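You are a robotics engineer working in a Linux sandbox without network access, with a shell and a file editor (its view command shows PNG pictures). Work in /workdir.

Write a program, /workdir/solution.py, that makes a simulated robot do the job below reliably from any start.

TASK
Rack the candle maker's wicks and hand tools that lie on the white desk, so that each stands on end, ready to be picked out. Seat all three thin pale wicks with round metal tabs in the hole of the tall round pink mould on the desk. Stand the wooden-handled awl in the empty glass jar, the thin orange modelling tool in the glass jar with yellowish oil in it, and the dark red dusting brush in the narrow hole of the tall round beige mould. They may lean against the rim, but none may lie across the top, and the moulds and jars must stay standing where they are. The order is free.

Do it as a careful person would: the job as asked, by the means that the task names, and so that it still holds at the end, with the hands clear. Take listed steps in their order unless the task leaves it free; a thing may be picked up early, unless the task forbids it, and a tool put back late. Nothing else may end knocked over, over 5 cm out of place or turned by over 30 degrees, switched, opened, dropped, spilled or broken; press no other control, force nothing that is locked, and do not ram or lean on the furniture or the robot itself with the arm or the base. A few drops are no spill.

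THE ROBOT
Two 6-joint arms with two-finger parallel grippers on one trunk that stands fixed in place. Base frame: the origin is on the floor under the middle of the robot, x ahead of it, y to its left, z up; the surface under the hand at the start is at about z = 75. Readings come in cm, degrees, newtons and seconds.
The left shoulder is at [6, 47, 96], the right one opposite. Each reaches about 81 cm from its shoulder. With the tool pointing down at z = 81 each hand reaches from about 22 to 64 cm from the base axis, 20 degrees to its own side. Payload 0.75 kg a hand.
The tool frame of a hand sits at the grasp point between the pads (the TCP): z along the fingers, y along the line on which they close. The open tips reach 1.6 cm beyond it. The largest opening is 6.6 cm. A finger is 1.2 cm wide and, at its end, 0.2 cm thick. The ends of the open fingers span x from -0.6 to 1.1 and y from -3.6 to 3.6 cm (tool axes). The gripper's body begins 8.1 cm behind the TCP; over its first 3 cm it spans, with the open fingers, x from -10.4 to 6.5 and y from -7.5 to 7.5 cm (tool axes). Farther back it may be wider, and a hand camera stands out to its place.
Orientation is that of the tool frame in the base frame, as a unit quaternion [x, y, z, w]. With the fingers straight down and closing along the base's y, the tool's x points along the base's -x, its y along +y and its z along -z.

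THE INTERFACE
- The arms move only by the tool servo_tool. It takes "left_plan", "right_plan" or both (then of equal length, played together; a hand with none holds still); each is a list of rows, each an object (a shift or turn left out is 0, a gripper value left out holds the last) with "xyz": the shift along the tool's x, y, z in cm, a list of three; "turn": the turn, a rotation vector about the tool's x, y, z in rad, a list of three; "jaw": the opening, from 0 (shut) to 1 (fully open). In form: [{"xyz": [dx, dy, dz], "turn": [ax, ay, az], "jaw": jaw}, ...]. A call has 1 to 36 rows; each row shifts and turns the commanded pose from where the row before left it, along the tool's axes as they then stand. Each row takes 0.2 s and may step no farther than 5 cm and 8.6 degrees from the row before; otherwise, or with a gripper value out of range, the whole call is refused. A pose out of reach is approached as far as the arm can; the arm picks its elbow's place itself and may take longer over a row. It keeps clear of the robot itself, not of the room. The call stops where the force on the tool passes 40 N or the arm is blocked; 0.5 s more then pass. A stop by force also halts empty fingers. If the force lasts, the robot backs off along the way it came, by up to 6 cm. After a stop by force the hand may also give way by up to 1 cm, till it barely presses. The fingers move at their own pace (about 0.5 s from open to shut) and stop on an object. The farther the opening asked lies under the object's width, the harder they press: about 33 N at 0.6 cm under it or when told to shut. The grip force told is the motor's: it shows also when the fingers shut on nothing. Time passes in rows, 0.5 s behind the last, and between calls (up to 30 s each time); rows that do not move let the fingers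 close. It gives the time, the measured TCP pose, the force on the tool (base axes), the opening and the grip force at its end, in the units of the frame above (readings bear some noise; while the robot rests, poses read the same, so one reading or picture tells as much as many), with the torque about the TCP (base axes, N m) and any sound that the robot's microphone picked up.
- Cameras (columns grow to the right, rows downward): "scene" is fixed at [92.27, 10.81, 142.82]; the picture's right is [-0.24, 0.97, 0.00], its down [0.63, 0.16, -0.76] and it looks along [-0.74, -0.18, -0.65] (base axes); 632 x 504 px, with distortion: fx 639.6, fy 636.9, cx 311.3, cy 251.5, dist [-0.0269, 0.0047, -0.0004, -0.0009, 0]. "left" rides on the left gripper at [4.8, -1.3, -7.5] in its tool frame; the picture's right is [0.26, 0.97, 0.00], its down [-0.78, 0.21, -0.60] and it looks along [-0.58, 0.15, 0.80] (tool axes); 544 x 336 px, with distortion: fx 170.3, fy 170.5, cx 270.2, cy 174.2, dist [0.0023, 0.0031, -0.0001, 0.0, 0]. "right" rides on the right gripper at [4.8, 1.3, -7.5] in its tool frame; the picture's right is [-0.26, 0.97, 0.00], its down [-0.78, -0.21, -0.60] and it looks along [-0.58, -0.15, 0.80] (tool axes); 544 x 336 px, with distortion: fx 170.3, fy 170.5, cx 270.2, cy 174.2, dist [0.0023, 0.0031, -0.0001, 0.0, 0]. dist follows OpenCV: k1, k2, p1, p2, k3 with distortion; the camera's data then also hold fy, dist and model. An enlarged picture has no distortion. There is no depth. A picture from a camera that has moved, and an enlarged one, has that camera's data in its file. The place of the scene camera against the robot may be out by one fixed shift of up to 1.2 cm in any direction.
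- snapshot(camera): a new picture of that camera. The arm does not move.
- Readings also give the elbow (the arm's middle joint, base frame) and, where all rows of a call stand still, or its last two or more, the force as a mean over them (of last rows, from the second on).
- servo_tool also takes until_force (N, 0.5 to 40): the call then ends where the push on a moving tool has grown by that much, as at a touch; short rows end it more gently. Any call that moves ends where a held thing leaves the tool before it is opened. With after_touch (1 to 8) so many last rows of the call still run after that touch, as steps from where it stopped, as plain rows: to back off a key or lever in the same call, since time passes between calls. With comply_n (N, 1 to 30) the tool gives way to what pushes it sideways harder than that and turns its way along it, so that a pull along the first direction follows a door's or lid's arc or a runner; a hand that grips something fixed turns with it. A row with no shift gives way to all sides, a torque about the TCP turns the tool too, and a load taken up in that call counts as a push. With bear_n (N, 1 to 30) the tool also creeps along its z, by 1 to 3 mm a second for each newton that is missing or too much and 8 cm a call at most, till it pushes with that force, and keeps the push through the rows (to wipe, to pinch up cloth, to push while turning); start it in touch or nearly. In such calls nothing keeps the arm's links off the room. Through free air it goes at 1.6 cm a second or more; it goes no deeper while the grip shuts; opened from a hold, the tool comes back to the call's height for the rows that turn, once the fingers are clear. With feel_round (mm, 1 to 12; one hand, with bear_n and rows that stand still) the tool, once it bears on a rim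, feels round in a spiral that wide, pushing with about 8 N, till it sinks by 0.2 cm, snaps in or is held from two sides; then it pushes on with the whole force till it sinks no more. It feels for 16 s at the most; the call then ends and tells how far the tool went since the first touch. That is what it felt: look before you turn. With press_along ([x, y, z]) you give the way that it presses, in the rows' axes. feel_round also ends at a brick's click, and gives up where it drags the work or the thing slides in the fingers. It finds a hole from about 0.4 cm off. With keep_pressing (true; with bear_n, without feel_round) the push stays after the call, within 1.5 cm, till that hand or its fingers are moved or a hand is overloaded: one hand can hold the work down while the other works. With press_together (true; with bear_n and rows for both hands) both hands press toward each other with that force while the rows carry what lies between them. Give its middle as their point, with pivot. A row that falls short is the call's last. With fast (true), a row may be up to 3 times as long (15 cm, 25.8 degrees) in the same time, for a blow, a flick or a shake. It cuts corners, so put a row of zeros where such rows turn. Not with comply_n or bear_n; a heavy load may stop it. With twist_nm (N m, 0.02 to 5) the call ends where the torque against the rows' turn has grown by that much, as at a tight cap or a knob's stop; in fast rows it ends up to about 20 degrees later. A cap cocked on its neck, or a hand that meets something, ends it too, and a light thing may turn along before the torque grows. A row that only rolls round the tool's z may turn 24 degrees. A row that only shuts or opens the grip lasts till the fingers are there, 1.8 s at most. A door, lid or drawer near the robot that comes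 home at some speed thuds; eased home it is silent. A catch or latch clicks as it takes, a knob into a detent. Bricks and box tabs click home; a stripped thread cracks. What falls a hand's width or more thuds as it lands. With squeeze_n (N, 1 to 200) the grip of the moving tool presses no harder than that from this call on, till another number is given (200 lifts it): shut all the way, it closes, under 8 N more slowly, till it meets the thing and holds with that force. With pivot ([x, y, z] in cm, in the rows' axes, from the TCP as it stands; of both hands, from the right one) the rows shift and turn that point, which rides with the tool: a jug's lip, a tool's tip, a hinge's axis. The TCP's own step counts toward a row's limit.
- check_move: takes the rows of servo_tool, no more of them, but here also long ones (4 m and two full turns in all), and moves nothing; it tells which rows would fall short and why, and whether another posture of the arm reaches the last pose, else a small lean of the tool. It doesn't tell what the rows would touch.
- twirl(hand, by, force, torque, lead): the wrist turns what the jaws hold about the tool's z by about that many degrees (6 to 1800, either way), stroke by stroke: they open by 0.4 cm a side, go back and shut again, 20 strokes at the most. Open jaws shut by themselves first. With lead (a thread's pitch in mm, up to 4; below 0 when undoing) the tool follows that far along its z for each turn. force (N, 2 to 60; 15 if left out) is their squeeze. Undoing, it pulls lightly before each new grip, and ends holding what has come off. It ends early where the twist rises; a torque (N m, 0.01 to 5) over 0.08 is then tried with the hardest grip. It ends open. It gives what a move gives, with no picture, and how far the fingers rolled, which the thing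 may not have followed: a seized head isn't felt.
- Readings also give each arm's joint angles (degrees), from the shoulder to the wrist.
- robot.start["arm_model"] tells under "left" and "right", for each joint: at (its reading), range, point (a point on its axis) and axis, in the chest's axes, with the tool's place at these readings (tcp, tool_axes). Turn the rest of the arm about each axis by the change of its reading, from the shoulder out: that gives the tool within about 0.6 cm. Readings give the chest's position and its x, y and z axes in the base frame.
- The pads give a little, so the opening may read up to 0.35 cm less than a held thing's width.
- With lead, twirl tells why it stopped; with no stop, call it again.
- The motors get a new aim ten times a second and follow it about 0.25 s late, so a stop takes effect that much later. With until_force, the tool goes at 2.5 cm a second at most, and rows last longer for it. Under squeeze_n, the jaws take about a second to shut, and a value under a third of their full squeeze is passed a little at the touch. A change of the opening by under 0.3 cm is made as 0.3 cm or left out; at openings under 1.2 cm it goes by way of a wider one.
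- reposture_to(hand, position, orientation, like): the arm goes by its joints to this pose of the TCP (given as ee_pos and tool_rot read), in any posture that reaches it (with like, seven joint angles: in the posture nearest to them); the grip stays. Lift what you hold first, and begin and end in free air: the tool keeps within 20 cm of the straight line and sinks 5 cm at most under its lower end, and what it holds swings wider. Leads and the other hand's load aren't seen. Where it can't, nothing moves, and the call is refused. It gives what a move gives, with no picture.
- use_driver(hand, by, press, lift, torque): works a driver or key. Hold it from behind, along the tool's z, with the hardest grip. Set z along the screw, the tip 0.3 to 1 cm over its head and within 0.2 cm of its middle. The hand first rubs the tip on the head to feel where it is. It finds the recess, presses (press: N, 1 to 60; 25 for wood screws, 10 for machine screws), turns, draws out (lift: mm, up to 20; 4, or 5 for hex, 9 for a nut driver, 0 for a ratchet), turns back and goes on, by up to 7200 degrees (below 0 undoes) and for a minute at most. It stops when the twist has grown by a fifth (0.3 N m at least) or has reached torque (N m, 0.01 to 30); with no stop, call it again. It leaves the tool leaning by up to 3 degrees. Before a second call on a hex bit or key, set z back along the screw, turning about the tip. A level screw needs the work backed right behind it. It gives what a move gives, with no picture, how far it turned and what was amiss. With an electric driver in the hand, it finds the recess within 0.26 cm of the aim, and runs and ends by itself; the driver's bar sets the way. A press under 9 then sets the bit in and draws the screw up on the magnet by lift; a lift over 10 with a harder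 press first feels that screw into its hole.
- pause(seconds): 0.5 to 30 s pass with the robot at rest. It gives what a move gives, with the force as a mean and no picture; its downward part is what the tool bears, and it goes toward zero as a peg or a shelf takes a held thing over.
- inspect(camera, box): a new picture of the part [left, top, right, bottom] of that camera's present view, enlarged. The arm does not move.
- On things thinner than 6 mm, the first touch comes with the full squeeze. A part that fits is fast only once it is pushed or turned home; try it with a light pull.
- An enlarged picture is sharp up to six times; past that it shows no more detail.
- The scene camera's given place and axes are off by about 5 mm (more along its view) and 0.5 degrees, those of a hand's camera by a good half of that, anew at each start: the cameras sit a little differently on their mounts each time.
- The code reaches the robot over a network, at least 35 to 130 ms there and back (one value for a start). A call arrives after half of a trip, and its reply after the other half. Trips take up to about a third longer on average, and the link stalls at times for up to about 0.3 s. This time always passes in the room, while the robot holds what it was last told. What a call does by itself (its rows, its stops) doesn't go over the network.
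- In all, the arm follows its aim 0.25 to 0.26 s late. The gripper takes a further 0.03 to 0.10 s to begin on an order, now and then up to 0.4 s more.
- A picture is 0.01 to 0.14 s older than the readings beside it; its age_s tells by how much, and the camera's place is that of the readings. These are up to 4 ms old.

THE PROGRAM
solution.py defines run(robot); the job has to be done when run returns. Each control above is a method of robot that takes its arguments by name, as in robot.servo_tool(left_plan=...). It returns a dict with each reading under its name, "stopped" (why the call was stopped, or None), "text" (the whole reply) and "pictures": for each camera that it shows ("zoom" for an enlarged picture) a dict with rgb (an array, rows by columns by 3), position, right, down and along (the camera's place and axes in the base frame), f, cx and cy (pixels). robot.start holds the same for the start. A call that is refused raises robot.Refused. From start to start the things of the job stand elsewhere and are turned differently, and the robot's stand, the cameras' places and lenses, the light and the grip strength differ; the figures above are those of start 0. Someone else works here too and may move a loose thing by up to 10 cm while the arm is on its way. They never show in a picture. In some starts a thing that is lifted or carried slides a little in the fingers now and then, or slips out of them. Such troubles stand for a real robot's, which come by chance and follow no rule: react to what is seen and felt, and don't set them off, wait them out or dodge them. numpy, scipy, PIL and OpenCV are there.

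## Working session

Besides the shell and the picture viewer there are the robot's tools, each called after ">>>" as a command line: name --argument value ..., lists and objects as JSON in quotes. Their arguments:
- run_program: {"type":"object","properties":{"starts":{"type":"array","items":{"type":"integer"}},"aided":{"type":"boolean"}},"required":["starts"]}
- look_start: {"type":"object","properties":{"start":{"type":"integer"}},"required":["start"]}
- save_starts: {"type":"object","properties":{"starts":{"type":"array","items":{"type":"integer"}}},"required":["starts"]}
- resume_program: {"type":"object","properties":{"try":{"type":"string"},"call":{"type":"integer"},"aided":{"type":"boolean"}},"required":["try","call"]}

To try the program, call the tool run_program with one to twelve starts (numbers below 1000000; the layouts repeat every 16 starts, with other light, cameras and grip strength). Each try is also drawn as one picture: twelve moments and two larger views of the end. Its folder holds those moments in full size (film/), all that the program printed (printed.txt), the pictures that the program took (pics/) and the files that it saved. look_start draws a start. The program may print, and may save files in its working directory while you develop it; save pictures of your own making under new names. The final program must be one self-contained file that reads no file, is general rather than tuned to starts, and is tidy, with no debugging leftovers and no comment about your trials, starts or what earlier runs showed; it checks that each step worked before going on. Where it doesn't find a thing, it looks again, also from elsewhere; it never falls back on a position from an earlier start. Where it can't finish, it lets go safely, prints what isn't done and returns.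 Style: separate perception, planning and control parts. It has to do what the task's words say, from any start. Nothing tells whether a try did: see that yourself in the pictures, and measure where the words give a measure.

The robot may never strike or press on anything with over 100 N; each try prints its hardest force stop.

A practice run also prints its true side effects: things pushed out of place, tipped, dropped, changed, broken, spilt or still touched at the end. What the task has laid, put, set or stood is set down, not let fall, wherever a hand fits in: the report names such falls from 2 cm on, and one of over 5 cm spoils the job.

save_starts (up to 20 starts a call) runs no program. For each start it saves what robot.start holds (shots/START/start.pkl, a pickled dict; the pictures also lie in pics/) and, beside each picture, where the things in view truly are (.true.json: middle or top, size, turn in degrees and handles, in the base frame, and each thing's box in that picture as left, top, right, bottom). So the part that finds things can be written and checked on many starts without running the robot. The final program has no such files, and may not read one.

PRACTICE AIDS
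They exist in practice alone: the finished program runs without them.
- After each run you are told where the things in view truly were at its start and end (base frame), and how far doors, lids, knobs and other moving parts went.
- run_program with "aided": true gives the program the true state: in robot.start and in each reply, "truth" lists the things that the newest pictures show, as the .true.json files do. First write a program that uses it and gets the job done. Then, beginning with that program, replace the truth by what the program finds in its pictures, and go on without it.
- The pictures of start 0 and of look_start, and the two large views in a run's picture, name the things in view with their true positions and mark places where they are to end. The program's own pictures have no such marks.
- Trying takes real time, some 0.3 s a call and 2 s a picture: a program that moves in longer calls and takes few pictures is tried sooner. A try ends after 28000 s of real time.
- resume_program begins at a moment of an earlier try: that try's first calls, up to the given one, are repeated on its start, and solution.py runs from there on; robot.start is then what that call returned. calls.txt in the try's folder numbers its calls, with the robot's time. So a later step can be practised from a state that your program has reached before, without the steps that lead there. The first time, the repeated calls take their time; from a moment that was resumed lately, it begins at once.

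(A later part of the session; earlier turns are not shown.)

```bash
mkdir -p /workdir/dev && cd /workdir && cat > dev/truthfit.py <<'EOF'
import json,pickle,numpy as np
from scipy.spatial.transform import Rotation as Ro
from scipy.optimize import least_squares
def proj(P,pos,R,c):
    q=(P-pos)@R
    x=q[:,0]/q[:,2];y=q[:,1]/q[:,2]
    d=c.get('dist',[0]*5); r2=x*x+y*y
    k=1+d[0]*r2+d[1]*r2*r2
    xd=x*k+2*d[2]*x*y+d[3]*(r2+2*x*x); yd=y*k+d[2]*(r2+2*y*y)+2*d[3]*x*y
    return np.c_[c['f']*xd+c['cx'],c.get('fy',c['f'])*yd+c['cy']]
A=np.linspace(0,2*np.pi,48,endpoint=False)
def ring(c,r,z): return np.c_[c[0]+r*np.cos(A),c[1]+r*np.sin(A),np.full(len(A),z)]
def model(o,things):
    c=np.array(o['centre']);n=o['name']
    if n=='tall pink tulip mould': return np.vstack([ring(c,3.1,75),ring(c,3.5,75.8),ring(c,3.5,80.2),ring(c,3.1,81)])
    if n=='tall rosebud mould': return np.vstack([ring(c,2.9,75),ring(c,3.6,76.5),ring(c,3.7,78),ring(c,3.5,79.8),ring(c,2.7,81)])
    if n=='empty candle jar': return np.vstack([ring(c,2.7,75),ring(c,3.07,81.8)])
    if n=='orange modelling tool' and o['tilt']<20:
        a=np.radians(o['yaw']);d=np.array([np.cos(a),np.sin(a),0]); return np.array([c+8.6*d,c-8.6*d]) if 0 else None
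    if n=='tabbed wick' and o['tilt']==93 and abs(o['yaw']+90)<.6:
        s=-1 if c[2]>75.35 else 1
        t=c+[5*s,0,.26]
        return np.vstack([np.c_[np.full(len(A),t[0]),t[1]+.6*np.cos(A),t[2]+.6*np.sin(A)],c-[5*s,0,.26]])
def fit(c,things,W=544,H=336):
    pos=np.array(c['position']);R=np.c_[c['right'],c['down'],c['along']]
    obs=[(model(o,things),np.array(o['box'])) for o in things if 'box' in o]
    obs=[(m,b) for m,b in obs if m is not None and b[0]>0 and b[1]>0 and b[2]<W and b[3]<H]
    def res(p):
        R2=Ro.from_rotvec(p[3:]).as_matrix()@R;r=[]
        for m,b in obs:
            u=proj(m,pos+p[:3],R2,c); r.append(np.r_[u.min(0),u.max(0)]-b)
        return np.r_[np.concatenate(r),p[:3]/2]
    if len(obs)<2: return None
    s=least_squares(res,np.zeros(6),loss='soft_l1');s=least_squares(res,s.x,loss='cauchy')
    return s.x,len(obs),np.median(abs(s.fun))
if __name__=='__main__':
    np.set_printoptions(precision=2,suppress=True,linewidth=200)
    for i in range(16):
        s=pickle.load(open(f'shots/{i}/start.pkl','rb'))
        for cam in['left','right','scene']:
            t=json.load(open(f'shots/{i}/pics/000_{cam}.true.json'))['things'];c=s['pictures'][cam]
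            r=fit(c,t,c['rgb'].shape[1],c['rgb'].shape[0])
            if r is None: continue
            x,n,e=r
            d=''
            if cam!='scene':
                v=np.array(s[cam+'_ee_pos'])-c['position']; d=x[:3]+Ro.from_rotvec(x[3:]).apply(v)-v
            print(i,cam,x[:3],np.degrees(x[3:]),n,round(e,2),'tcp',d)
EOF
python3 dev/truthfit.py
```

```text
0 left [-0.24  0.8  -1.2 ] [-0.07 -1.82 -0.81] 4 0.6 tcp [ 0.02  0.73 -1.05]
0 right [ 0.27  0.41 -0.63] [ 2.51 -1.45 -1.84] 5 0.64 tcp [ 0.42  0.58 -0.56]
0 scene [-0.29 -0.84  0.16] [ 0.7  -0.16 -0.18] 7 0.39 tcp 
1 left [ 0.49 -0.15 -0.08] [0.41 0.2  3.39] 6 0.24 tcp [ 0.37  0.18 -0.09]
1 right [ 0.65 -0.72 -0.85] [-0.07  2.05 -0.35] 3 0.34 tcp [ 0.37 -0.76 -1.02]
1 scene [-0.2   1.07 -1.83] [-0.21  0.78 -0.2 ] 7 0.25 tcp 
2 left [ 0.21 -0.15 -0.23] [ 0.42  0.11 -0.42] 7 0.23 tcp [ 0.21 -0.13 -0.23]
2 right [-1.12  2.22  0.69] [ 0.47 -1.96 -2.95] 4 0.63 tcp [-0.93  2.03  0.84]
2 scene [-0.92 -1.19 -0.98] [ 0.32 -0.84 -0.12] 7 0.43 tcp 
3 left [ 0.07  0.09 -0.51] [ 1.4  -1.77 -1.24] 4 0.25 tcp [ 0.32  0.16 -0.32]
3 right [-1.58 -4.46 -3.77] [ 5.21 -4.23  6.56] 4 0.79 tcp [-0.94 -3.2  -3.47]
3 scene [ 0.26  1.3  -0.11] [ 0.62 -0.7   0.3 ] 7 0.17 tcp 
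4 left [-0.59 -0.82  0.47] [-0.61 -0.53  2.06] 6 0.32 tcp [-0.57 -0.73  0.5 ]
4 right [-0.68  0.34 -0.78] [ 2.36 -1.52 -2.3 ] 5 0.9 tcp [-0.53  0.45 -0.7 ]
4 scene [-0.61 -0.9  -1.55] [-0.63  0.01 -0.48] 7 0.35 tcp 
5 left [ 0.49 -0.49 -0.81] [ 2.79 -1.86  1.34] 7 0.38 tcp [ 0.69 -0.02 -0.57]
5 right [ 0.13 -0.3   0.46] [2.19 0.08 1.45] 3 0.18 tcp [0.15 0.11 0.41]
5 scene [-0.79 -0.23 -0.39] [-0.14 -0.07  0.15] 7 0.39 tcp 
6 left [ 0.25 -0.23 -0.53] [ 0.02 -0.13  2.21] 6 0.4 tcp [ 0.21 -0.04 -0.52]
6 right [ 0.32 -1.86 -0.44] [1.79 2.79 3.81] 4 0.32 tcp [ 0.02 -1.3  -0.7 ]
6 scene [-0.09  0.3  -1.08] [ 0.29  0.27 -0.1 ] 7 0.4 tcp 
7 left [1.01 1.45 0.18] [-2.15  1.29  3.01] 7 0.38 tcp [0.76 1.41 0.02]
7 right [ 0.3  -0.01  0.64] [ 0.42  3.27 -2.12] 4 0.34 tcp [-0.19 -0.12  0.36]
7 scene [-1.27  0.69 -1.23] [ 0.66 -0.56  0.18] 7 0.38 tcp 
8 left [-1.04  0.13 -0.02] [ 0.79 -0.17  0.23] 4 0.26 tcp [-1.02  0.26  0.01]
8 right [-0.22 -0.67 -0.23] [ 0.33 -0.02  2.15] 3 0.12 tcp [-0.17 -0.45 -0.24]
8 scene [ 0.05  0.39 -1.66] [-0.79  0.07 -0.53] 7 0.27 tcp 
9 left [ 0.49 -0.03 -0.23] [ 1.34 -0.32 -1.09] 7 0.53 tcp [ 0.56  0.06 -0.17]
9 right [0.04 0.17 0.01] [ 2.89  4.07 -4.68] 4 0.3 tcp [-0.61  0.19 -0.38]
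9 scene [-0.7  -1.12 -0.47] [0.87 0.09 0.04] 7 0.35 tcp 
10 left [-2.24 -0.3  -1.5 ] [-1.06 -4.43 -0.23] 5 0.49 tcp [-1.67 -0.45 -1.13]
10 right [-1.21  0.11 -1.35] [-1.83 -3.12  1.25] 3 0.55 tcp [-0.77 -0.02 -1.04]
10 scene [ 0.26 -0.88 -0.54] [ 0.44 -0.29 -0.1 ] 7 0.48 tcp 
11 left [0.24 1.75 0.26] [-0.42 -0.89 -5.89] 6 0.4 tcp [0.46 1.2  0.33]
11 right [-1.04 -1.42 -1.63] [ 1.86 -2.65  1.32] 5 0.51 tcp [-0.67 -1.06 -1.45]
11 scene [-0.66 -1.51 -0.92] [ 0.71 -0.14 -0.67] 7 0.39 tcp 
12 left [-0.55  0.39 -0.64] [ 0.68 -1.74 -0.34] 4 0.37 tcp [-0.32  0.45 -0.48]
12 right [-0.03  0.12 -0.41] [-2.89  0.65  1.5 ] 4 0.41 tcp [-0.07 -0.13 -0.39]
12 scene [ 0.09  0.07 -1.16] [ 0.26  0.5  -0.14] 7 0.47 tcp 
13 left [0.87 0.47 0.09] [1.23 1.02 2.82] 6 0.23 tcp [0.66 0.86 0.04]
13 right [-0.75  1.5  -0.18] [ 2.35  0.76 -6.59] 4 0.58 tcp [-1.01  1.29 -0.29]
13 scene [-0.97 -0.6  -1.38] [ 0.43 -0.7   0.64] 7 0.38 tcp 
14 left [ 0.31 -0.04 -0.25] [-0.5  -0.01  0.33] 6 0.38 tcp [ 0.3  -0.08 -0.26]
14 right [-1.31 -1.01 -0.35] [ 4.1  -1.26 -0.83] 4 0.29 tcp [-1.16 -0.54 -0.33]
14 scene [ 0.7   0.23 -0.98] [-0.3   0.06 -0.08] 7 0.41 tcp 
15 left [ 0.61 -0.9  -0.4 ] [ 2.55 -2.37  1.48] 6 0.31 tcp [ 0.87 -0.44 -0.13]
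15 right [-0.77 -0.07  0.05] [ 3.71 -0.85  0.23] 4 0.4 tcp [-0.65  0.44  0.04]
15 scene [ 0.23  0.12 -0.08] [ 0.23 -0.57 -0.49] 7 0.21 tcp 
```

```bash
cd /workdir && cat > solution.py <<'EOF'
import numpy as np, time, pickle, cv2
from scipy.spatial.transform import Rotation as Ro
np.set_printoptions(precision=2,suppress=True,linewidth=200)
def rows(p0,R0,p1,R1,step=3.0,astep=7,jaw=None):
    rv=Ro.from_matrix(R0.T@R1).as_rotvec()
    n=int(max(1,np.ceil(np.linalg.norm(p1-p0)/step),np.ceil(np.degrees(np.linalg.norm(rv))/astep)))
    out=[];R=R0
    for i in range(n):
        r={'xyz':list(R.T@(p1-p0)/n),'turn':list(rv/n)}
        if jaw is not None: r['jaw']=jaw
        out.append(r);R=R@Ro.from_rotvec(rv/n).as_matrix()
    return out
def pose(r,h): return np.array(r[h+'_ee_pos']),Ro.from_quat(r[h+'_tool_rot']).as_matrix()
def run(robot):
    s=robot.start
    print(type(s['truth']), str(s['truth'])[:300])
    T=s['truth']['things'] if isinstance(s['truth'],dict) else s['truth']
    for o in T:
        if 'warming' in o['name']: continue
        c=s['pictures']['scene'];q=(np.array(o['centre'])-c['position'])
        u=c['f']*(q@c['right'])/(q@c['along'])+c['cx'];v=c['f']*(q@c['down'])/(q@c['along'])+c['cy']
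        t=time.time()
        r=robot.inspect(camera='scene',box=[int(u-62),int(v-50),int(u+62),int(v+50)])
        z=r['pictures']['zoom']
        print(o['name'],time.time()-t,list(r.keys()),{k:(v if k!='rgb' else v.shape) for k,v in z.items()})
    print(r['text'])
    D=np.diag([-1.,1,-1])
    p,R=pose(s,'right')
    tgt=np.array([49.,-25,86])
    t=time.time()
    r=robot.servo_tool(right_plan=rows(p,R,tgt,D));print(time.time()-t,r['text'],list(r['pictures']),list(r))
    r=robot.servo_tool(right_plan=[{}]);print(pose(r,'right')[0],r['time_s'])
    r=robot.servo_tool(right_plan=[{'xyz':[0,0,-1]}]);print(pose(r,'right')[0],r['time_s'])
    r=robot.servo_tool(right_plan=[{'xyz':[0,0,1]}]);print(pose(r,'right')[0],r['time_s'])
    r=robot.servo_tool(right_plan=[{'xyz':[0,0,-1]}]);print(pose(r,'right')[0],r['time_s'])
    r=robot.servo_tool(right_plan=[{'xyz':[0,0,1]}]);print(pose(r,'right')[0],r['time_s'])
    t=time.time();r=robot.snapshot(camera='right');print(time.time()-t,r['text'],list(r))
    t=time.time();r=robot.inspect(camera='right',box=[150,0,400,170]);print(time.time()-t,{k:(v if k!='rgb' else v.shape) for k,v in r['pictures']['zoom'].items()})
    t=time.time();r=robot.inspect(camera='right',box=[0,0,544,336]);print(time.time()-t,{k:(v if k!='rgb' else v.shape) for k,v in r['pictures']['zoom'].items()})
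    p,R=pose(s,'left')
    r=robot.check_move(left_plan=rows(p,R,np.array([94.,22,86]),D));print(r)
    r=robot.servo_tool(left_plan=rows(p,R,np.array([45.,22.5,86]),D));print(r['text'])
    r=robot.snapshot(camera='left')
    r=robot.inspect(camera='left',box=[150,0,400,170])
    r=robot.servo_tool(left_plan=[{'jaw':0}]);print(r['text'])
    r=robot.snapshot(camera='left')
    r=robot.snapshot(camera='scene')
    r=robot.pause(seconds=.5);print(r['text'],list(r))
EOF
```

```text
(no output)
```

>>> run_program --starts '[0]' --aided true

```text
start 0: the program ran to its end; ended at 15 s after 27 calls; force stops 0; side effects: none; picture: runs/002_start0/film.png
truly, at the start (base frame, cm): tabbed wick middle [27.0, 20.0, 75.3], turned -90.0 degrees; tall pink tulip mould middle [41.8, 21.4, 78.0], turned -148.0 degrees; tabbed wick middle [37.0, 12.0, 75.4], turned -90.0 degrees; tabbed wick middle [27.0, 28.0, 75.3], turned -90.0 degrees; wooden awl middle [24.3, 5.0, 75.7], turned -96.0 degrees; empty candle jar middle [50.3, -5.6, 78.4], turned -169.0 degrees; orange modelling tool middle [34.2, -11.8, 75.5], turned -89.0 degrees; empty candle jar middle [49.4, 7.4, 78.4], turned -178.0 degrees; dusting brush middle [24.8, -21.8, 75.6], turned -86.0 degrees; tall rosebud mould middle [46.7, -23.8, 78.0], turned 87.0 degrees; warming plate middle [68.8, 26.3, 80.4], turned -88.0 degrees; warming plate cord middle [59.9, -24.0, 75.7]
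truly, at the end (base frame, cm): tabbed wick middle [27.0, 20.0, 75.3], turned -90.0 degrees; tall pink tulip mould middle [41.8, 21.4, 78.0], turned -148.0 degrees; tabbed wick middle [37.0, 12.0, 75.4], turned -90.0 degrees; wooden awl middle [24.3, 5.0, 75.7], turned -96.0 degrees; empty candle jar middle [50.3, -5.6, 78.4], turned -169.0 degrees; orange modelling tool middle [34.2, -11.8, 75.5], turned -89.0 degrees; empty candle jar middle [49.4, 7.4, 78.4], turned -178.0 degrees; dusting brush middle [24.8, -21.8, 75.6], turned -86.0 degrees; tall rosebud mould middle [46.7, -23.8, 78.0], turned 87.0 degrees; warming plate cord middle [59.9, -24.0, 75.7]; warming plate middle [68.8, 26.3, 80.4], turned -88.0 degrees; dial middle [70.0, -39.0, 79.8], turned to 0.0 degrees (shut 0.0, open 355.0); kitchen timer middle [70.0, -39.0, 76.7], turned -90.0 degrees; blue hand fan middle [72.5, 4.7, 76.8], turned -74.0 degrees; warming plate plug middle [67.3, -55.8, 80.7], turned -90.0 degrees; fan rotor middle [77.3, 6.1, 76.8], turned to 0.0 degrees (shut 0.0, open 360.0)
truly, parts that move: dial turns from 0 (shut) to 355 (open) degrees: 0 at the start, 0 to 0 on the way, 0 at the end; wick case lid turns from 0 (shut) to 125 (open) degrees: -0 at the start, -0 to -0 on the way, -0 at the end; fan rotor turns from 0 (shut) to 360 (open) degrees: 0 at the start, 0 to 0 on the way, 0 at the end
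.0, 89.7, 0.1, 63.3, 32.4]
left_elbow: [22.1, 36.79, 119.9]
right_ee_pos: [49.1, -24.73, 86.59]
right_tool_rot: [0.002, 1.0, 0.005, 0.003]
right_ft_force: [-2.2, -0.7, 4.0]
right_torque: [-0.24, 0.29, 0.0]
right_finger_gap: 6.6
right_grip_force: 0.0
right_joint angles: [27.2, 31.6, 0.0, 81.7, 0.5, 66.2, 27.1]
right_elbow: [24.51, -37.49, 118.41]
left joints allow a turn about the tool's z of: [200.0, -140.0]
chest position: [0.0, -0.0, 96.0]
chest axes: [[1.0, 0.0, 0.0], [0.0, 1.0, 0.0], [0.0, 0.0, 1.0]]
time_s: 13.2
left_ee_pos: [44.82, 22.49, 86.34]
left_tool_rot: [-0.001, 1.0, -0.003, 0.001]
left_ft_force: [-11.8, 6.5, 0.3]
left_mean force: [-10.05, 5.85, 1.34]
left_torque: [0.04, -0.11, -0.01]
left_finger_gap: 0.0
left_grip_force: 22.3
left_joint angles: [32.2, 27.4, 0.0, 89.6, 0.3, 62.8, 32.1]
left_elbow: [22.21, 36.79, 119.89]
right_ee_pos: [49.09, -24.73, 86.56]
right_tool_rot: [0.002, 1.0, 0.005, 0.003]
right_ft_force: [-1.4, -1.6, 3.7]
right_mean force: [-2.31, -0.8, 4.19]
right_torque: [-0.19, 0.21, 0.01]
right_finger_gap: 6.6
right_grip_force: 0.0
right_joint angles: [27.2, 31.6, 0.0, 81.7, 0.5, 66.2, 27.1]
right_elbow: [24.51, -37.49, 118.41]
left joints allow a turn about the tool's z of: [200.0, -140.0]
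chest position: [0.0, -0.0, 96.0]
chest axes: [[1.0, 0.0, 0.0], [0.0, 1.0, 0.0], [0.0, 0.0, 1.0]]
time_s: 14.7
left_ee_pos: [44.84, 22.48, 86.35]
left_tool_rot: [-0.001, 1.0, -0.003, 0.001]
left_ft_force: [-9.8, 5.9, 0.8]
left_mean force: [-10.34, 5.91, 0.89]
left_torque: [0.04, -0.09, -0.01]
left_finger_gap: 0.0
left_grip_force: 22.6
left_joint angles: [32.1, 27.4, 0.0, 89.5, 0.3, 62.8, 32.1]
left_elbow: [22.21, 36.79, 119.89]
right_ee_pos: [49.11, -24.72, 86.53]
right_tool_rot: [0.002, 1.0, 0.005, 0.002]
right_ft_force: [-3.4, -1.0, 3.5]
right_mean force: [-2.37, -1.29, 3.77]
right_torque: [-0.23, 0.21, 0.03]
right_finger_gap: 6.6
right_grip_force: 0.0
right_joint angles: [27.1, 31.7, 0.0, 81.7, 0.5, 66.1, 27.1]
right_elbow: [24.51, -37.49, 118.41]
chest position: [0.0, -0.0, 96.0]
chest axes: [[1.0, 0.0, 0.0], [0.0, 1.0, 0.0], [0.0, 0.0, 1.0]] ['stopped', 'text', 'time_s', 'left_ee_pos', 'left_tool_rot', 'left_ft_force', 'left_mean force', 'left_torque', 'left_finger_gap', 'left_grip_force', 'left_joint angles', 'left_elbow', 'right_ee_pos', 'right_tool_rot', 'right_ft_force', 'right_mean force', 'right_torque', 'right_finger_gap', 'right_grip_force', 'right_joint angles', 'right_elbow', 'chest position', 'chest axes', 'truth', 'pictures']
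```

```bash
cd /workdir; ls runs runs/002_start0 runs/002_start0/pics; cat runs/002_start0/calls.txt | cut -c1-200; grep -v -E "^(left|right)_|^chest" runs/002_start0/printed.txt | cut -c1-900
```

```text
runs:
002_start0

runs/002_start0:
calls.txt
film
film.png
pics
printed.txt
solution.py

runs/002_start0/pics:
000_left.json
000_left.png
000_right.json
000_right.png
000_scene.json
000_scene.png
001_zoom.json
001_zoom.png
002_zoom.json
002_zoom.png
003_zoom.json
003_zoom.png
004_zoom.json
004_zoom.png
005_zoom.json
005_zoom.png
006_zoom.json
006_zoom.png
007_zoom.json
007_zoom.png
008_zoom.json
008_zoom.png
009_zoom.json
009_zoom.png
010_zoom.json
010_zoom.png
018_right.json
018_right.png
019_zoom.json
019_zoom.png
020_zoom.json
020_zoom.png
024_left.json
024_left.png
025_zoom.json
025_zoom.png
027_left.json
027_left.png
028_scene.json
028_scene.png
1 0.1 s inspect
2 0.3 s inspect
3 0.4 s inspect
4 0.6 s inspect
5 0.8 s inspect
6 1.0 s inspect
7 1.1 s inspect
8 1.3 s inspect
9 1.5 s inspect
10 1.6 s inspect
11 4.3 s servo_tool
12 5.1 s servo_tool
13 6.0 s servo_tool
14 6.8 s servo_tool
15 7.8 s servo_tool
16 8.7 s servo_tool
17 8.8 s snapshot
18 9.1 s inspect
19 9.2 s inspect
20 9.4 s check_move
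21 11.5 s servo_tool
22 11.7 s snapshot
23 11.9 s inspect
24 13.2 s servo_tool
25 13.3 s snapshot
26 13.5 s snapshot
27 14.7 s pause
<class 'list'> [{'name': 'tabbed wick', 'centre': [27.0, 20.0, 75.3], 'size': [1.2, 1.2, 10.0], 'yaw': -90.0, 'tilt': 93, 'foot_top_z': [74.3, 76.3]}, {'name': 'tall pink tulip mould', 'centre': [41.8, 21.4, 78.0], 'size': [7.0, 7.0, 6.0], 'yaw': -148.0, 'tilt': 0, 'foot_top_z': [75.0, 81.0]}, {'name': 'tabbed wic
tabbed wick 1.0374915599822998 ['stopped', 'text', '4.99 times; it has an f, cx and cy of its own', 'truth', 'pictures'] {'position': array([ 92.27,  10.81, 142.82]), 'right': array([-0.24,  0.97,  0.  ]), 'down': array([ 0.63,  0.16, -0.76]), 'along': array([-0.74, -0.18, -0.65]), 'f': 3189.9, 'cx': -554.1, 'cy': -153.3, 'age_s': 0.097, 'rgb': (504, 632, 3)}
tall pink tulip mould 0.7528398036956787 ['stopped', 'text', '4.96 times; it has an f, cx and cy of its own', 'truth', 'pictures'] {'position': array([ 92.27,  10.81, 142.82]), 'right': array([-0.24,  0.97,  0.  ]), 'down': array([ 0.63,  0.16, -0.76]), 'along': array([-0.74, -0.18, -0.65]), 'f': 3169.3, 'cx': -605.2, 'cy': -531.3, 'age_s': 0.123, 'rgb': (504, 632, 3)}
tabbed wick 0.7250385284423828 ['stopped', 'text', '4.98 times; it has an f, cx and cy of its own', 'truth', 'pictures'] {'position': array([ 92.27,  10.81, 142.82]), 'right': array([-0.24,  0.97,  0.  ]), 'down': array([ 0.63,  0.16, -0.76]), 'along': array([-0.74, -0.18, -0.65]), 'f': 3187.4, 'cx': -228.0, 'cy': -373.1, 'age_s': 0.093, 'rgb': (504, 632, 3)}
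tabbed wick 0.6541218757629395 ['stopped', 'text', '4.97 times; it has an f, cx and cy of its own', 'truth', 'pictures'] {'position': array([ 92.27,  10.81, 142.82]), 'right': array([-0.24,  0.97,  0.  ]), 'down': array([ 0.63,  0.16, -0.76]), 'along': array([-0.74, -0.18, -0.65]), 'f': 3177.0, 'cx': -842.0, 'cy': -202.5, 'age_s': 0.129, 'rgb': (504, 632, 3)}
wooden awl 0.6861991882324219 ['stopped', 'text', '5.01 times; it has an f, cx and cy of its own', 'truth', 'pictures'] {'position': array([ 92.27,  10.81, 142.82]), 'right': array([-0.24,  0.97,  0.  ]), 'down': array([ 0.63,  0.16, -0.76]), 'along': array([-0.74, -0.18, -0.65]), 'f': 3205.6, 'cx': -44.4, 'cy': 12.3, 'age_s': 0.099, 'rgb': (504, 632, 3)}
empty candle jar 0.9270095825195312 ['stopped', 'text', '4.98 times; it has an f, cx and cy of its own', 'truth', 'pictures'] {'position': array([ 92.27,  10.81, 142.82]), 'right': array([-0.24,  0.97,  0.  ]), 'down': array([ 0.63,  0.16, -0.76]), 'along': array([-0.74, -0.18, -0.65]), 'f': 3187.4, 'cx': 567.3, 'cy': -583.6, 'age_s': 0.089, 'rgb': (504, 632, 3)}
orange modelling tool 0.7009708881378174 ['stopped', 'text', '5.01 times; it has an f, cx and cy of its own', 'truth', 'pictures'] {'position': array([ 92.27,  10.81, 142.82]), 'right': array([-0.24,  0.97,  0.  ]), 'down': array([ 0.63,  0.16, -0.76]), 'along': array([-0.74, -0.18, -0.65]), 'f': 3202.9, 'cx': 603.3, 'cy': -133.3, 'age_s': 0.105, 'rgb': (504, 632, 3)}
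empty candle jar 0.8689322471618652 ['stopped', 'text', '4.97 times; it has an f, cx and cy of its own', 'truth', 'pictures'] {'position': array([ 92.27,  10.81, 142.82]), 'right': array([-0.24,  0.97,  0.  ]), 'down': array([ 0.63,  0.16, -0.76]), 'along': array([-0.74, -0.18, -0.65]), 'f': 3177.0, 'cx': 17.5, 'cy': -666.8, 'age_s': 0.085, 'rgb': (504, 632, 3)}
dusting brush 0.745917797088623 ['stopped', 'text', '5.02 times; it has an f, cx and cy of its own', 'truth', 'pictures'] {'position': array([ 92.27,  10.81, 142.82]), 'right': array([-0.24,  0.97,  0.  ]), 'down': array([ 0.63,  0.16, -0.76]), 'along': array([-0.74, -0.18, -0.65]), 'f': 3208.2, 'cx': 819.6, 'cy': 148.6, 'age_s': 0.111, 'rgb': (504, 632, 3)}
tall rosebud mould 0.7418088912963867 ['stopped', 'text', '4.98 times; it has an f, cx and cy of its own', 'truth', 'pictures'] {'position': array([ 92.27,  10.81, 142.82]), 'right': array([-0.24,  0.97,  0.  ]), 'down': array([ 0.63,  0.16, -0.76]), 'along': array([-0.74, -0.18, -0.65]), 'f': 3187.4, 'cx': 1202.3, 'cy': -333.3, 'age_s': 0.128, 'rgb': (504, 632, 3)}
4.98 times; it has an f, cx and cy of its own
2.144644021987915 time_s: 4.3
right joints allow a turn about the tool's z of: [140.0, -200.0]
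[ 48.79 -24.82  86.61] 5.1
[ 48.74 -24.9   86.78] 6.0
[ 49.01 -24.75  86.69] 6.8
[ 48.86 -24.82  86.71] 7.8
[ 49.13 -24.68  86.72] 8.7
0.8707461357116699 taken ['stopped', 'text', 'taken', 'truth', 'pictures']
0.6115691661834717 {'position': array([ 44.28, -23.54,  94.22]), 'right': array([0.26, 0.97, 0.01]), 'down': array([ 0.77, -0.21,  0.6 ]), 'along': array([ 0.58, -0.15, -0.8 ]), 'f': 335.8, 'cx': 262.5, 'cy': 340.9, 'age_s': 0.051, 'rgb': (333, 544, 3)}
0.6203362941741943 {'position': array([ 44.28, -23.54,  94.21]), 'right': array([0.26, 0.97, 0.01]), 'down': array([ 0.77, -0.21,  0.6 ]), 'along': array([ 0.58, -0.15, -0.8 ]), 'f': 169.8, 'cx': 270.3, 'cy': 172.3, 'age_s': 0.034, 'rgb': (333, 544, 3)}
{'stopped': None, 'text': 'left hand would fall short: row 8, 9, 10, 11, 12, 13, 14, 15, 16, 17, 18, 19, 20, 21 (row 8: the arm is stretched; short by 1.2 cm and 0.0 degrees; no clear posture reaches the last pose from here)', 'left hand would fall short': 'row 8, 9, 10, 11, 12, 13, 14, 15, 16, 17, 18, 19, 20, 21 (row 8: the arm is stretched; short by 1.2 cm and 0.0 degrees; no clear posture reaches the last pose from here)', 'truth': [{'name': 'tabbed wick', 'centre': [27.0, 20.0, 75.3], 'size': [1.2, 1.2, 10.0], 'yaw': -90.0, 'tilt': 93, 'foot_top_z': [74.3, 76.3]}, {'name': 'tall pink tulip mould', 'centre': [41.8, 21.4, 78.0], 'size': [7.0, 7.0, 6.0], 'yaw': -148.0, 'tilt': 0, 'foot_top_z': [75.0, 81.0]}, {'name': 'tabbed wick', 'centre': [37.0, 12.0, 75.4], 'size': [1.2, 1.2, 10.0], 'yaw': -90.0, 'tilt': 93, 'foot_top_z': [74.4, 76.3]}, {'name': 'tabbed wick', 'centre': [27.0, 28.0,
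time_s: 11.5
left joints allow a turn about the tool's z of: [200.0, -140.0]
time_s: 13.2
left joints allow a turn about the tool's z of: [200.0, -140.0]
time_s: 14.7
```

View /workdir/runs/002_start0/film.png

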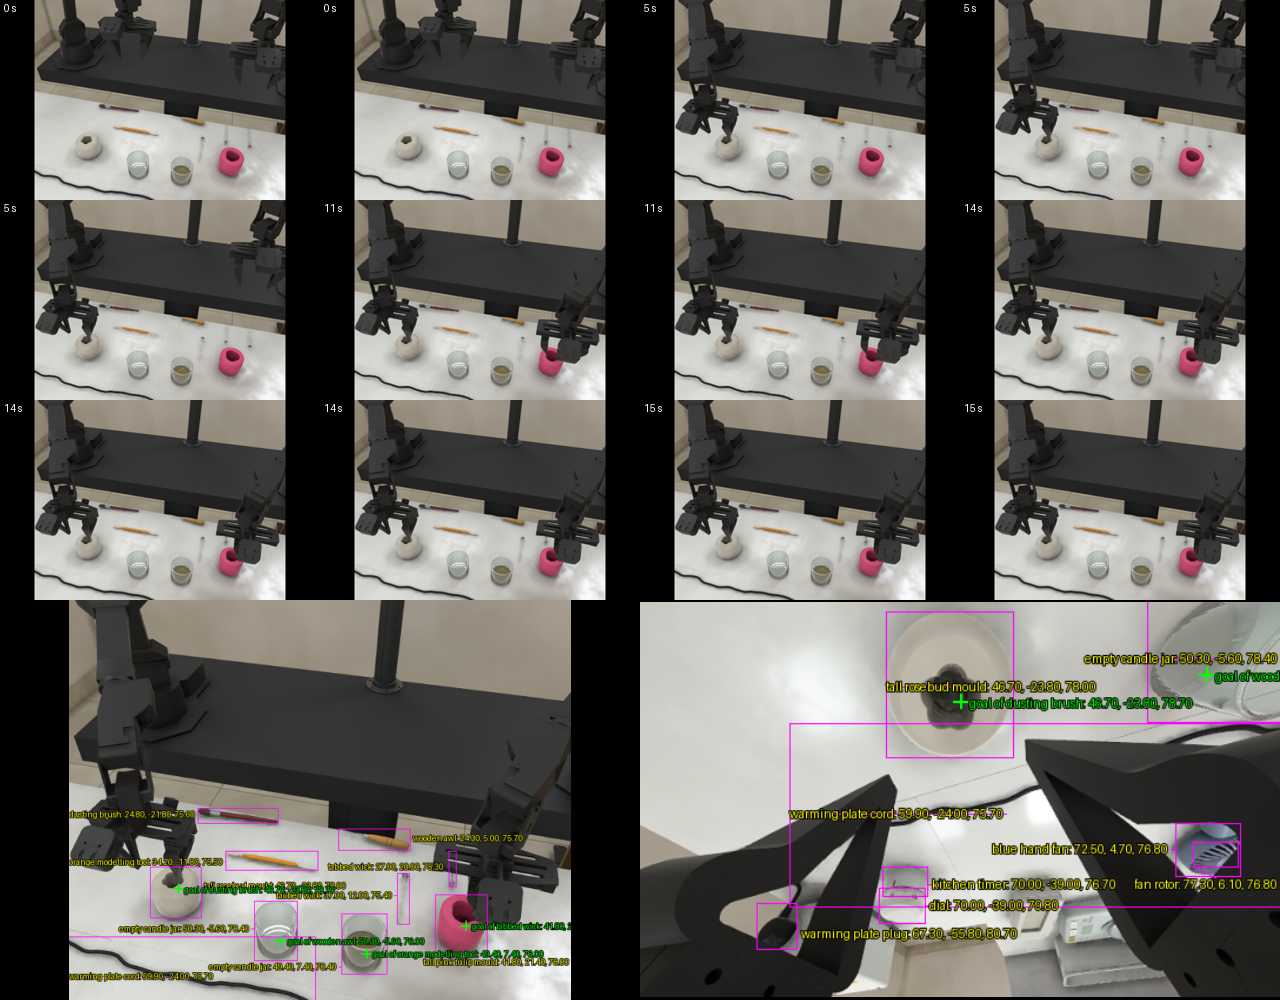

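```bash
cd /workdir && cat > dev/mont.py <<'EOF'
import sys,cv2,numpy as np
def mont(files,out,cols=3,w=None,label=True):
    ims=[cv2.imread(f) if isinstance(f,str) else f for f in files]
    if w: ims=[cv2.resize(i,(w,int(i.shape[0]*w/i.shape[1])),interpolation=cv2.INTER_AREA) for i in ims]
    H=max(i.shape[0] for i in ims);W=max(i.shape[1] for i in ims)
    rows=-(-len(ims)//cols);o=np.zeros((rows*H,cols*W,3),np.uint8)
    for k,i in enumerate(ims):
        i=i.copy()
        if label and isinstance(files[k],str): cv2.putText(i,files[k].split('/')[-1][:-4],(4,14),0,.45,(0,0,255),1)
        o[k//cols*H:k//cols*H+i.shape[0],k%cols*W:k%cols*W+i.shape[1]]=i
    cv2.imwrite(out,o)
if __name__=='__main__':
    mont(sys.argv[4:],sys.argv[1],int(sys.argv[2]),int(sys.argv[3]))
EOF
P=runs/002_start0/pics; python3 dev/mont.py tmp/a.png 3 0 $P/00{1,2,3,5,6,7,8,9}_zoom.png $P/010_zoom.png; python3 dev/mont.py tmp/b.png 2 0 $P/018_right.png $P/019_zoom.png $P/024_left.png $P/025_zoom.png $P/027_left.png $P/020_zoom.png
```

```text
(no output)
```

View /workdir/tmp/a.png

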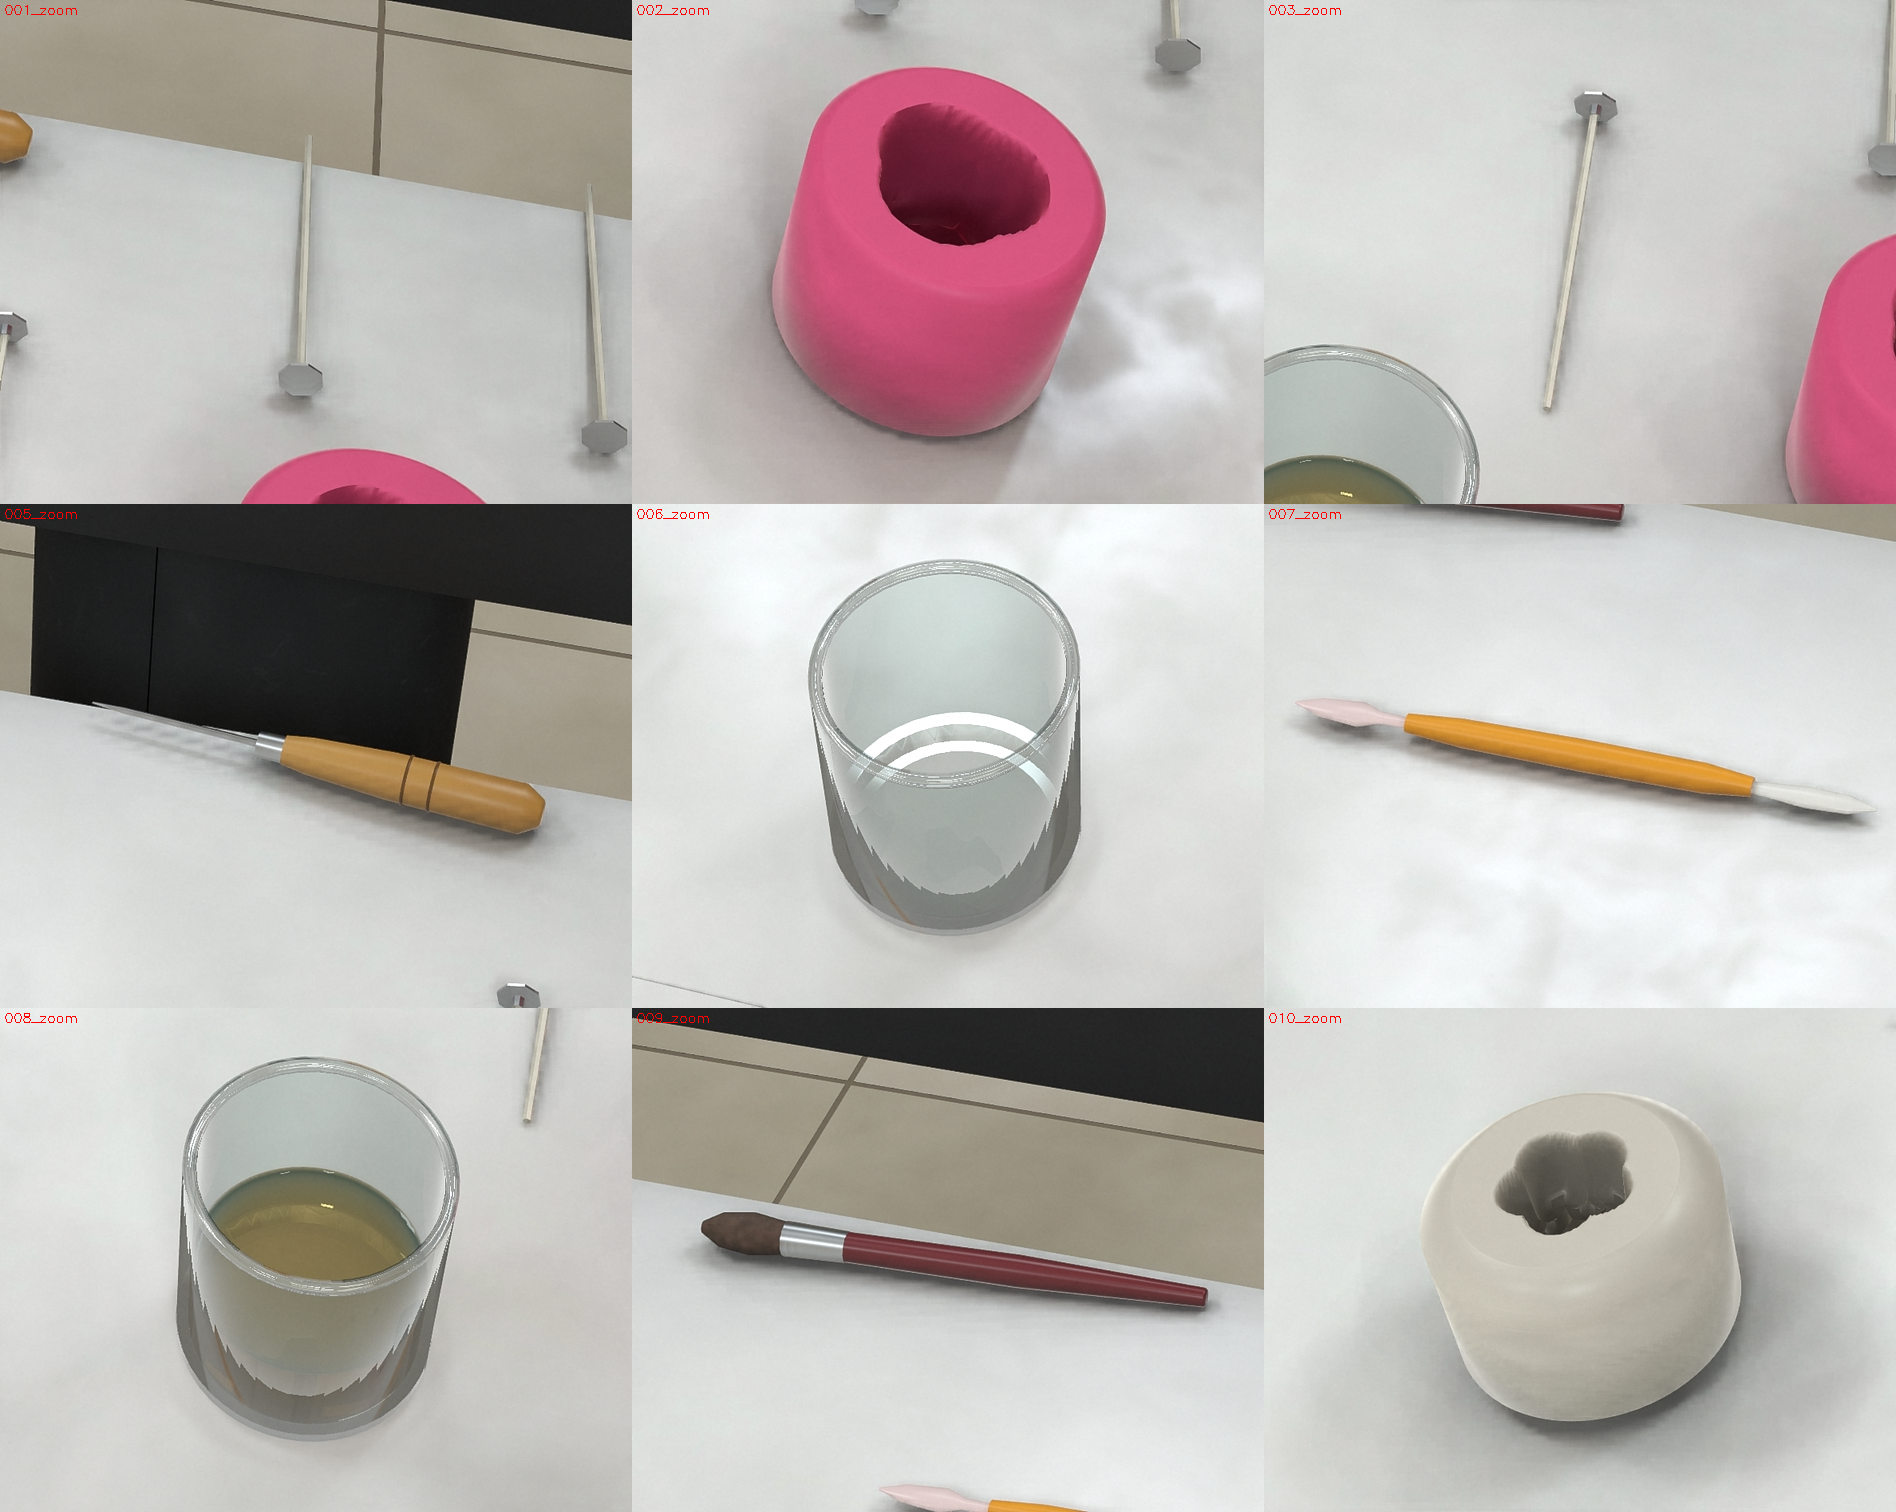

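View /workdir/tmp/b.png

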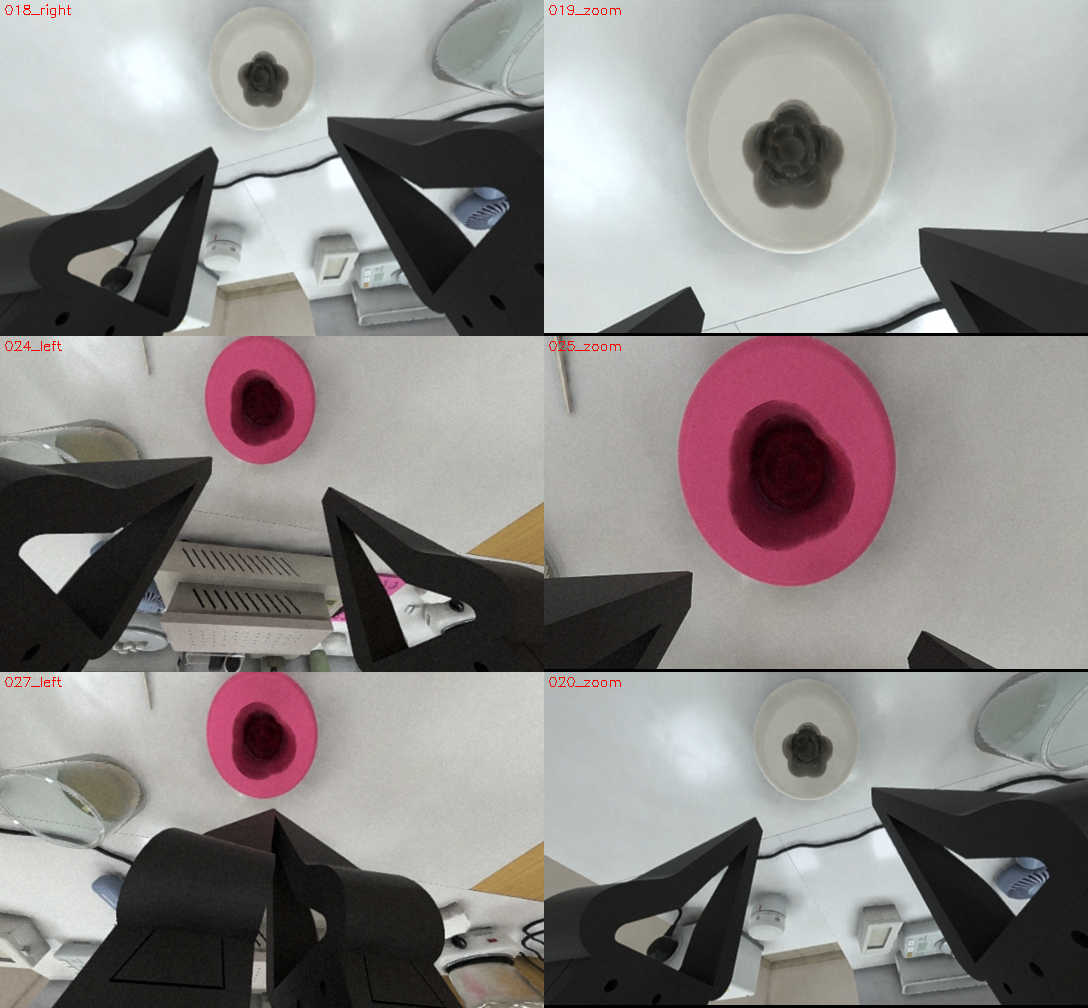

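```bash
cd /workdir && cat > dev/tri.py <<'EOF'
import sys;sys.path.insert(0,'dev')
from truthfit import *
np.set_printoptions(precision=2,suppress=True)
def cam(i):
    s=pickle.load(open(f'shots/{i}/start.pkl','rb'));c=s['pictures']['scene']
    t=json.load(open(f'shots/{i}/pics/000_scene.true.json'))['things']
    x=fit(c,t,632,504)[0]
    return c['position']+x[:3],Ro.from_rotvec(x[3:]).as_matrix()@np.c_[c['right'],c['down'],c['along']],c
def tri(obs):
    cs={i:cam(i) for i in obs}
    s=least_squares(lambda P:np.concatenate([proj(P[None],*cs[i])[0]-obs[i] for i in obs]),[20,0,80.]);return s.x,abs(s.fun).max()
if __name__=='__main__':
    print(tri({0:(7,172),4:(118,120),8:(50,146),6:(125,76)}))
    print(tri({0:(17,201),4:(124,141),8:(57,165),6:(131,99),1:(25,437)}))
    print(tri({9:(595,147),13:(485,102),7:(415,88),10:(323,76)}))
    print(tri({4:(104,161),1:(41,469),2:(173,129),15:(173,133)}))
    print(tri({1:(457,115),13:(496,142),10:(341,110)}))
EOF
python3 dev/tri.py
cat > dev/kin.py <<'EOF'
import numpy as np, time, pickle, cv2
from scipy.spatial.transform import Rotation as Ro
np.set_printoptions(precision=2,suppress=True,linewidth=200)
L1,L2,L3,OFF=30.585,30.0,19.98,np.radians(11.227)
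C=np.array([[0,0,1.],[0,1,0],[-1,0,0]])
SH={'left':np.array([6,47.,96]),'right':np.array([6,-47.,96])}
def rot(ax,a): return Ro.from_euler(ax,a).as_matrix()
def fk(h,a):
    Rz=rot('z',a[0]);e=Rz@rot('y',a[1]+OFF)@[0,0,L1];Rf=Rz@rot('y',a[1]+a[2]-np.pi/2)
    Rt=Rf@rot('x',a[3])@rot('y',a[4])@rot('x',a[5])
    return SH[h]+e+Rf[:,0]*L2+Rt[:,0]*L3,Rt@C
def ik(h,p,R,flip=False):
    w=p-R[:,2]*L3-SH[h];a1=np.arctan2(w[1],w[0]);r=np.hypot(w[0],w[1]);d=np.linalg.norm(w)
    up=np.arctan2(r,w[2])-np.arccos((L1*L1+d*d-L2*L2)/(2*L1*d))
    f=np.arctan2(-(w[2]-L1*np.cos(up)),r-L1*np.sin(up))
    a2=up-OFF;a3=f+np.pi/2-a2
    M=(rot('z',a1)@rot('y',f)).T@R@C.T
    s=-1 if flip else 1
    return np.array([a1,a2,a3,np.arctan2(s*M[1,0],-s*M[2,0]),s*np.arccos(np.clip(M[0,0],-1,1)),np.arctan2(s*M[0,1],s*M[0,2])])
def pose(r,h): return np.array(r[h+'_ee_pos']),Ro.from_quat(r[h+'_tool_rot']).as_matrix()
def joints(r,h):
    q=np.radians(np.array(r[h+'_joint angles'])[[0,1,3,4,5,6]])
    return q*([-1,1,1,-1,1,-1] if h=='left' else 1)
def torows(poses):
    return [{'xyz':list(a[1].T@(b[0]-a[0])),'turn':list(Ro.from_matrix(a[1].T@b[1]).as_rotvec())} for a,b in zip(poses,poses[1:])]
def line(a,b,step=3.,astep=7):
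    rv=Ro.from_matrix(a[1].T@b[1]).as_rotvec()
    n=int(max(1,np.ceil(np.linalg.norm(a[0]-b[0])/step),np.ceil(np.degrees(np.linalg.norm(rv))/astep)))
    return [(a[0]+(b[0]-a[0])*t,a[1]@Ro.from_rotvec(rv*t).as_matrix()) for t in np.linspace(0,1,n+1)]
D=np.diag([-1.,1,-1])
EOF
cp dev/kin.py solution.py; cat >> solution.py <<'EOF'
def run(robot):
    s=robot.start;h='left';log=[]
    cmd=pose(s,h);print(fk(h,joints(s,h))[0]-cmd[0],np.degrees(ik(h,*cmd)-joints(s,h)))
    def go(b,tag,**k):
        nonlocal cmd
        r=robot.servo_tool(**{h+'_plan':torows(line(cmd,b))},**k);cmd=b
        print(tag,r['time_s'],'pos',pose(r,h)[0],'err',pose(r,h)[0]-b[0],'qerr',np.degrees(ik(h,*pose(r,h))-ik(h,*b)),'F',r[h+'_ft_force'],r['stopped'])
        return r
    P=np.array([38,32,86.])
    go((P,D),'start')
    for i in range(3): go((P,D),'hold')
    r=robot.pause(seconds=5);print(pose(r,h)[0])
    for k in list(range(1,7))+list(range(5,-4,-1)): go((P+[0,0,.4*k],D),f'z{k}')
    q0=ik(h,P,D)
    for j in range(6):
        for k in [3,2.5,2,1.5,1,0,-3,0]:
            q=q0.copy();q[j]+=np.radians(k);go(fk(h,q),f'j{j} {k}')
    go((P+[0,0,-6],D),'down')
    r=go((P+[0,0,-13],D),'touch',until_force=5);print(r['text'])
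    r=go(cmd,'hold')
    r=go(cmd,'hold')
    r=go((cmd[0]+[0,0,3],D),'up3')
    r=go((cmd[0]+[0,0,3],D),'up3')
EOF
```

```text
(array([ 17.75, -59.37,  83.34]), np.float64(1.724571682593222))
(array([ 17.57, -59.72,  77.37]), np.float64(2.804078342714064))
(array([17.08, 60.79, 82.84]), np.float64(1.8150857953841637))
(array([ 23.02, -61.09,  75.02]), np.float64(2.5373602660004053))
(array([21.97, 61.58, 73.71]), np.float64(1.3951822181863918))
```

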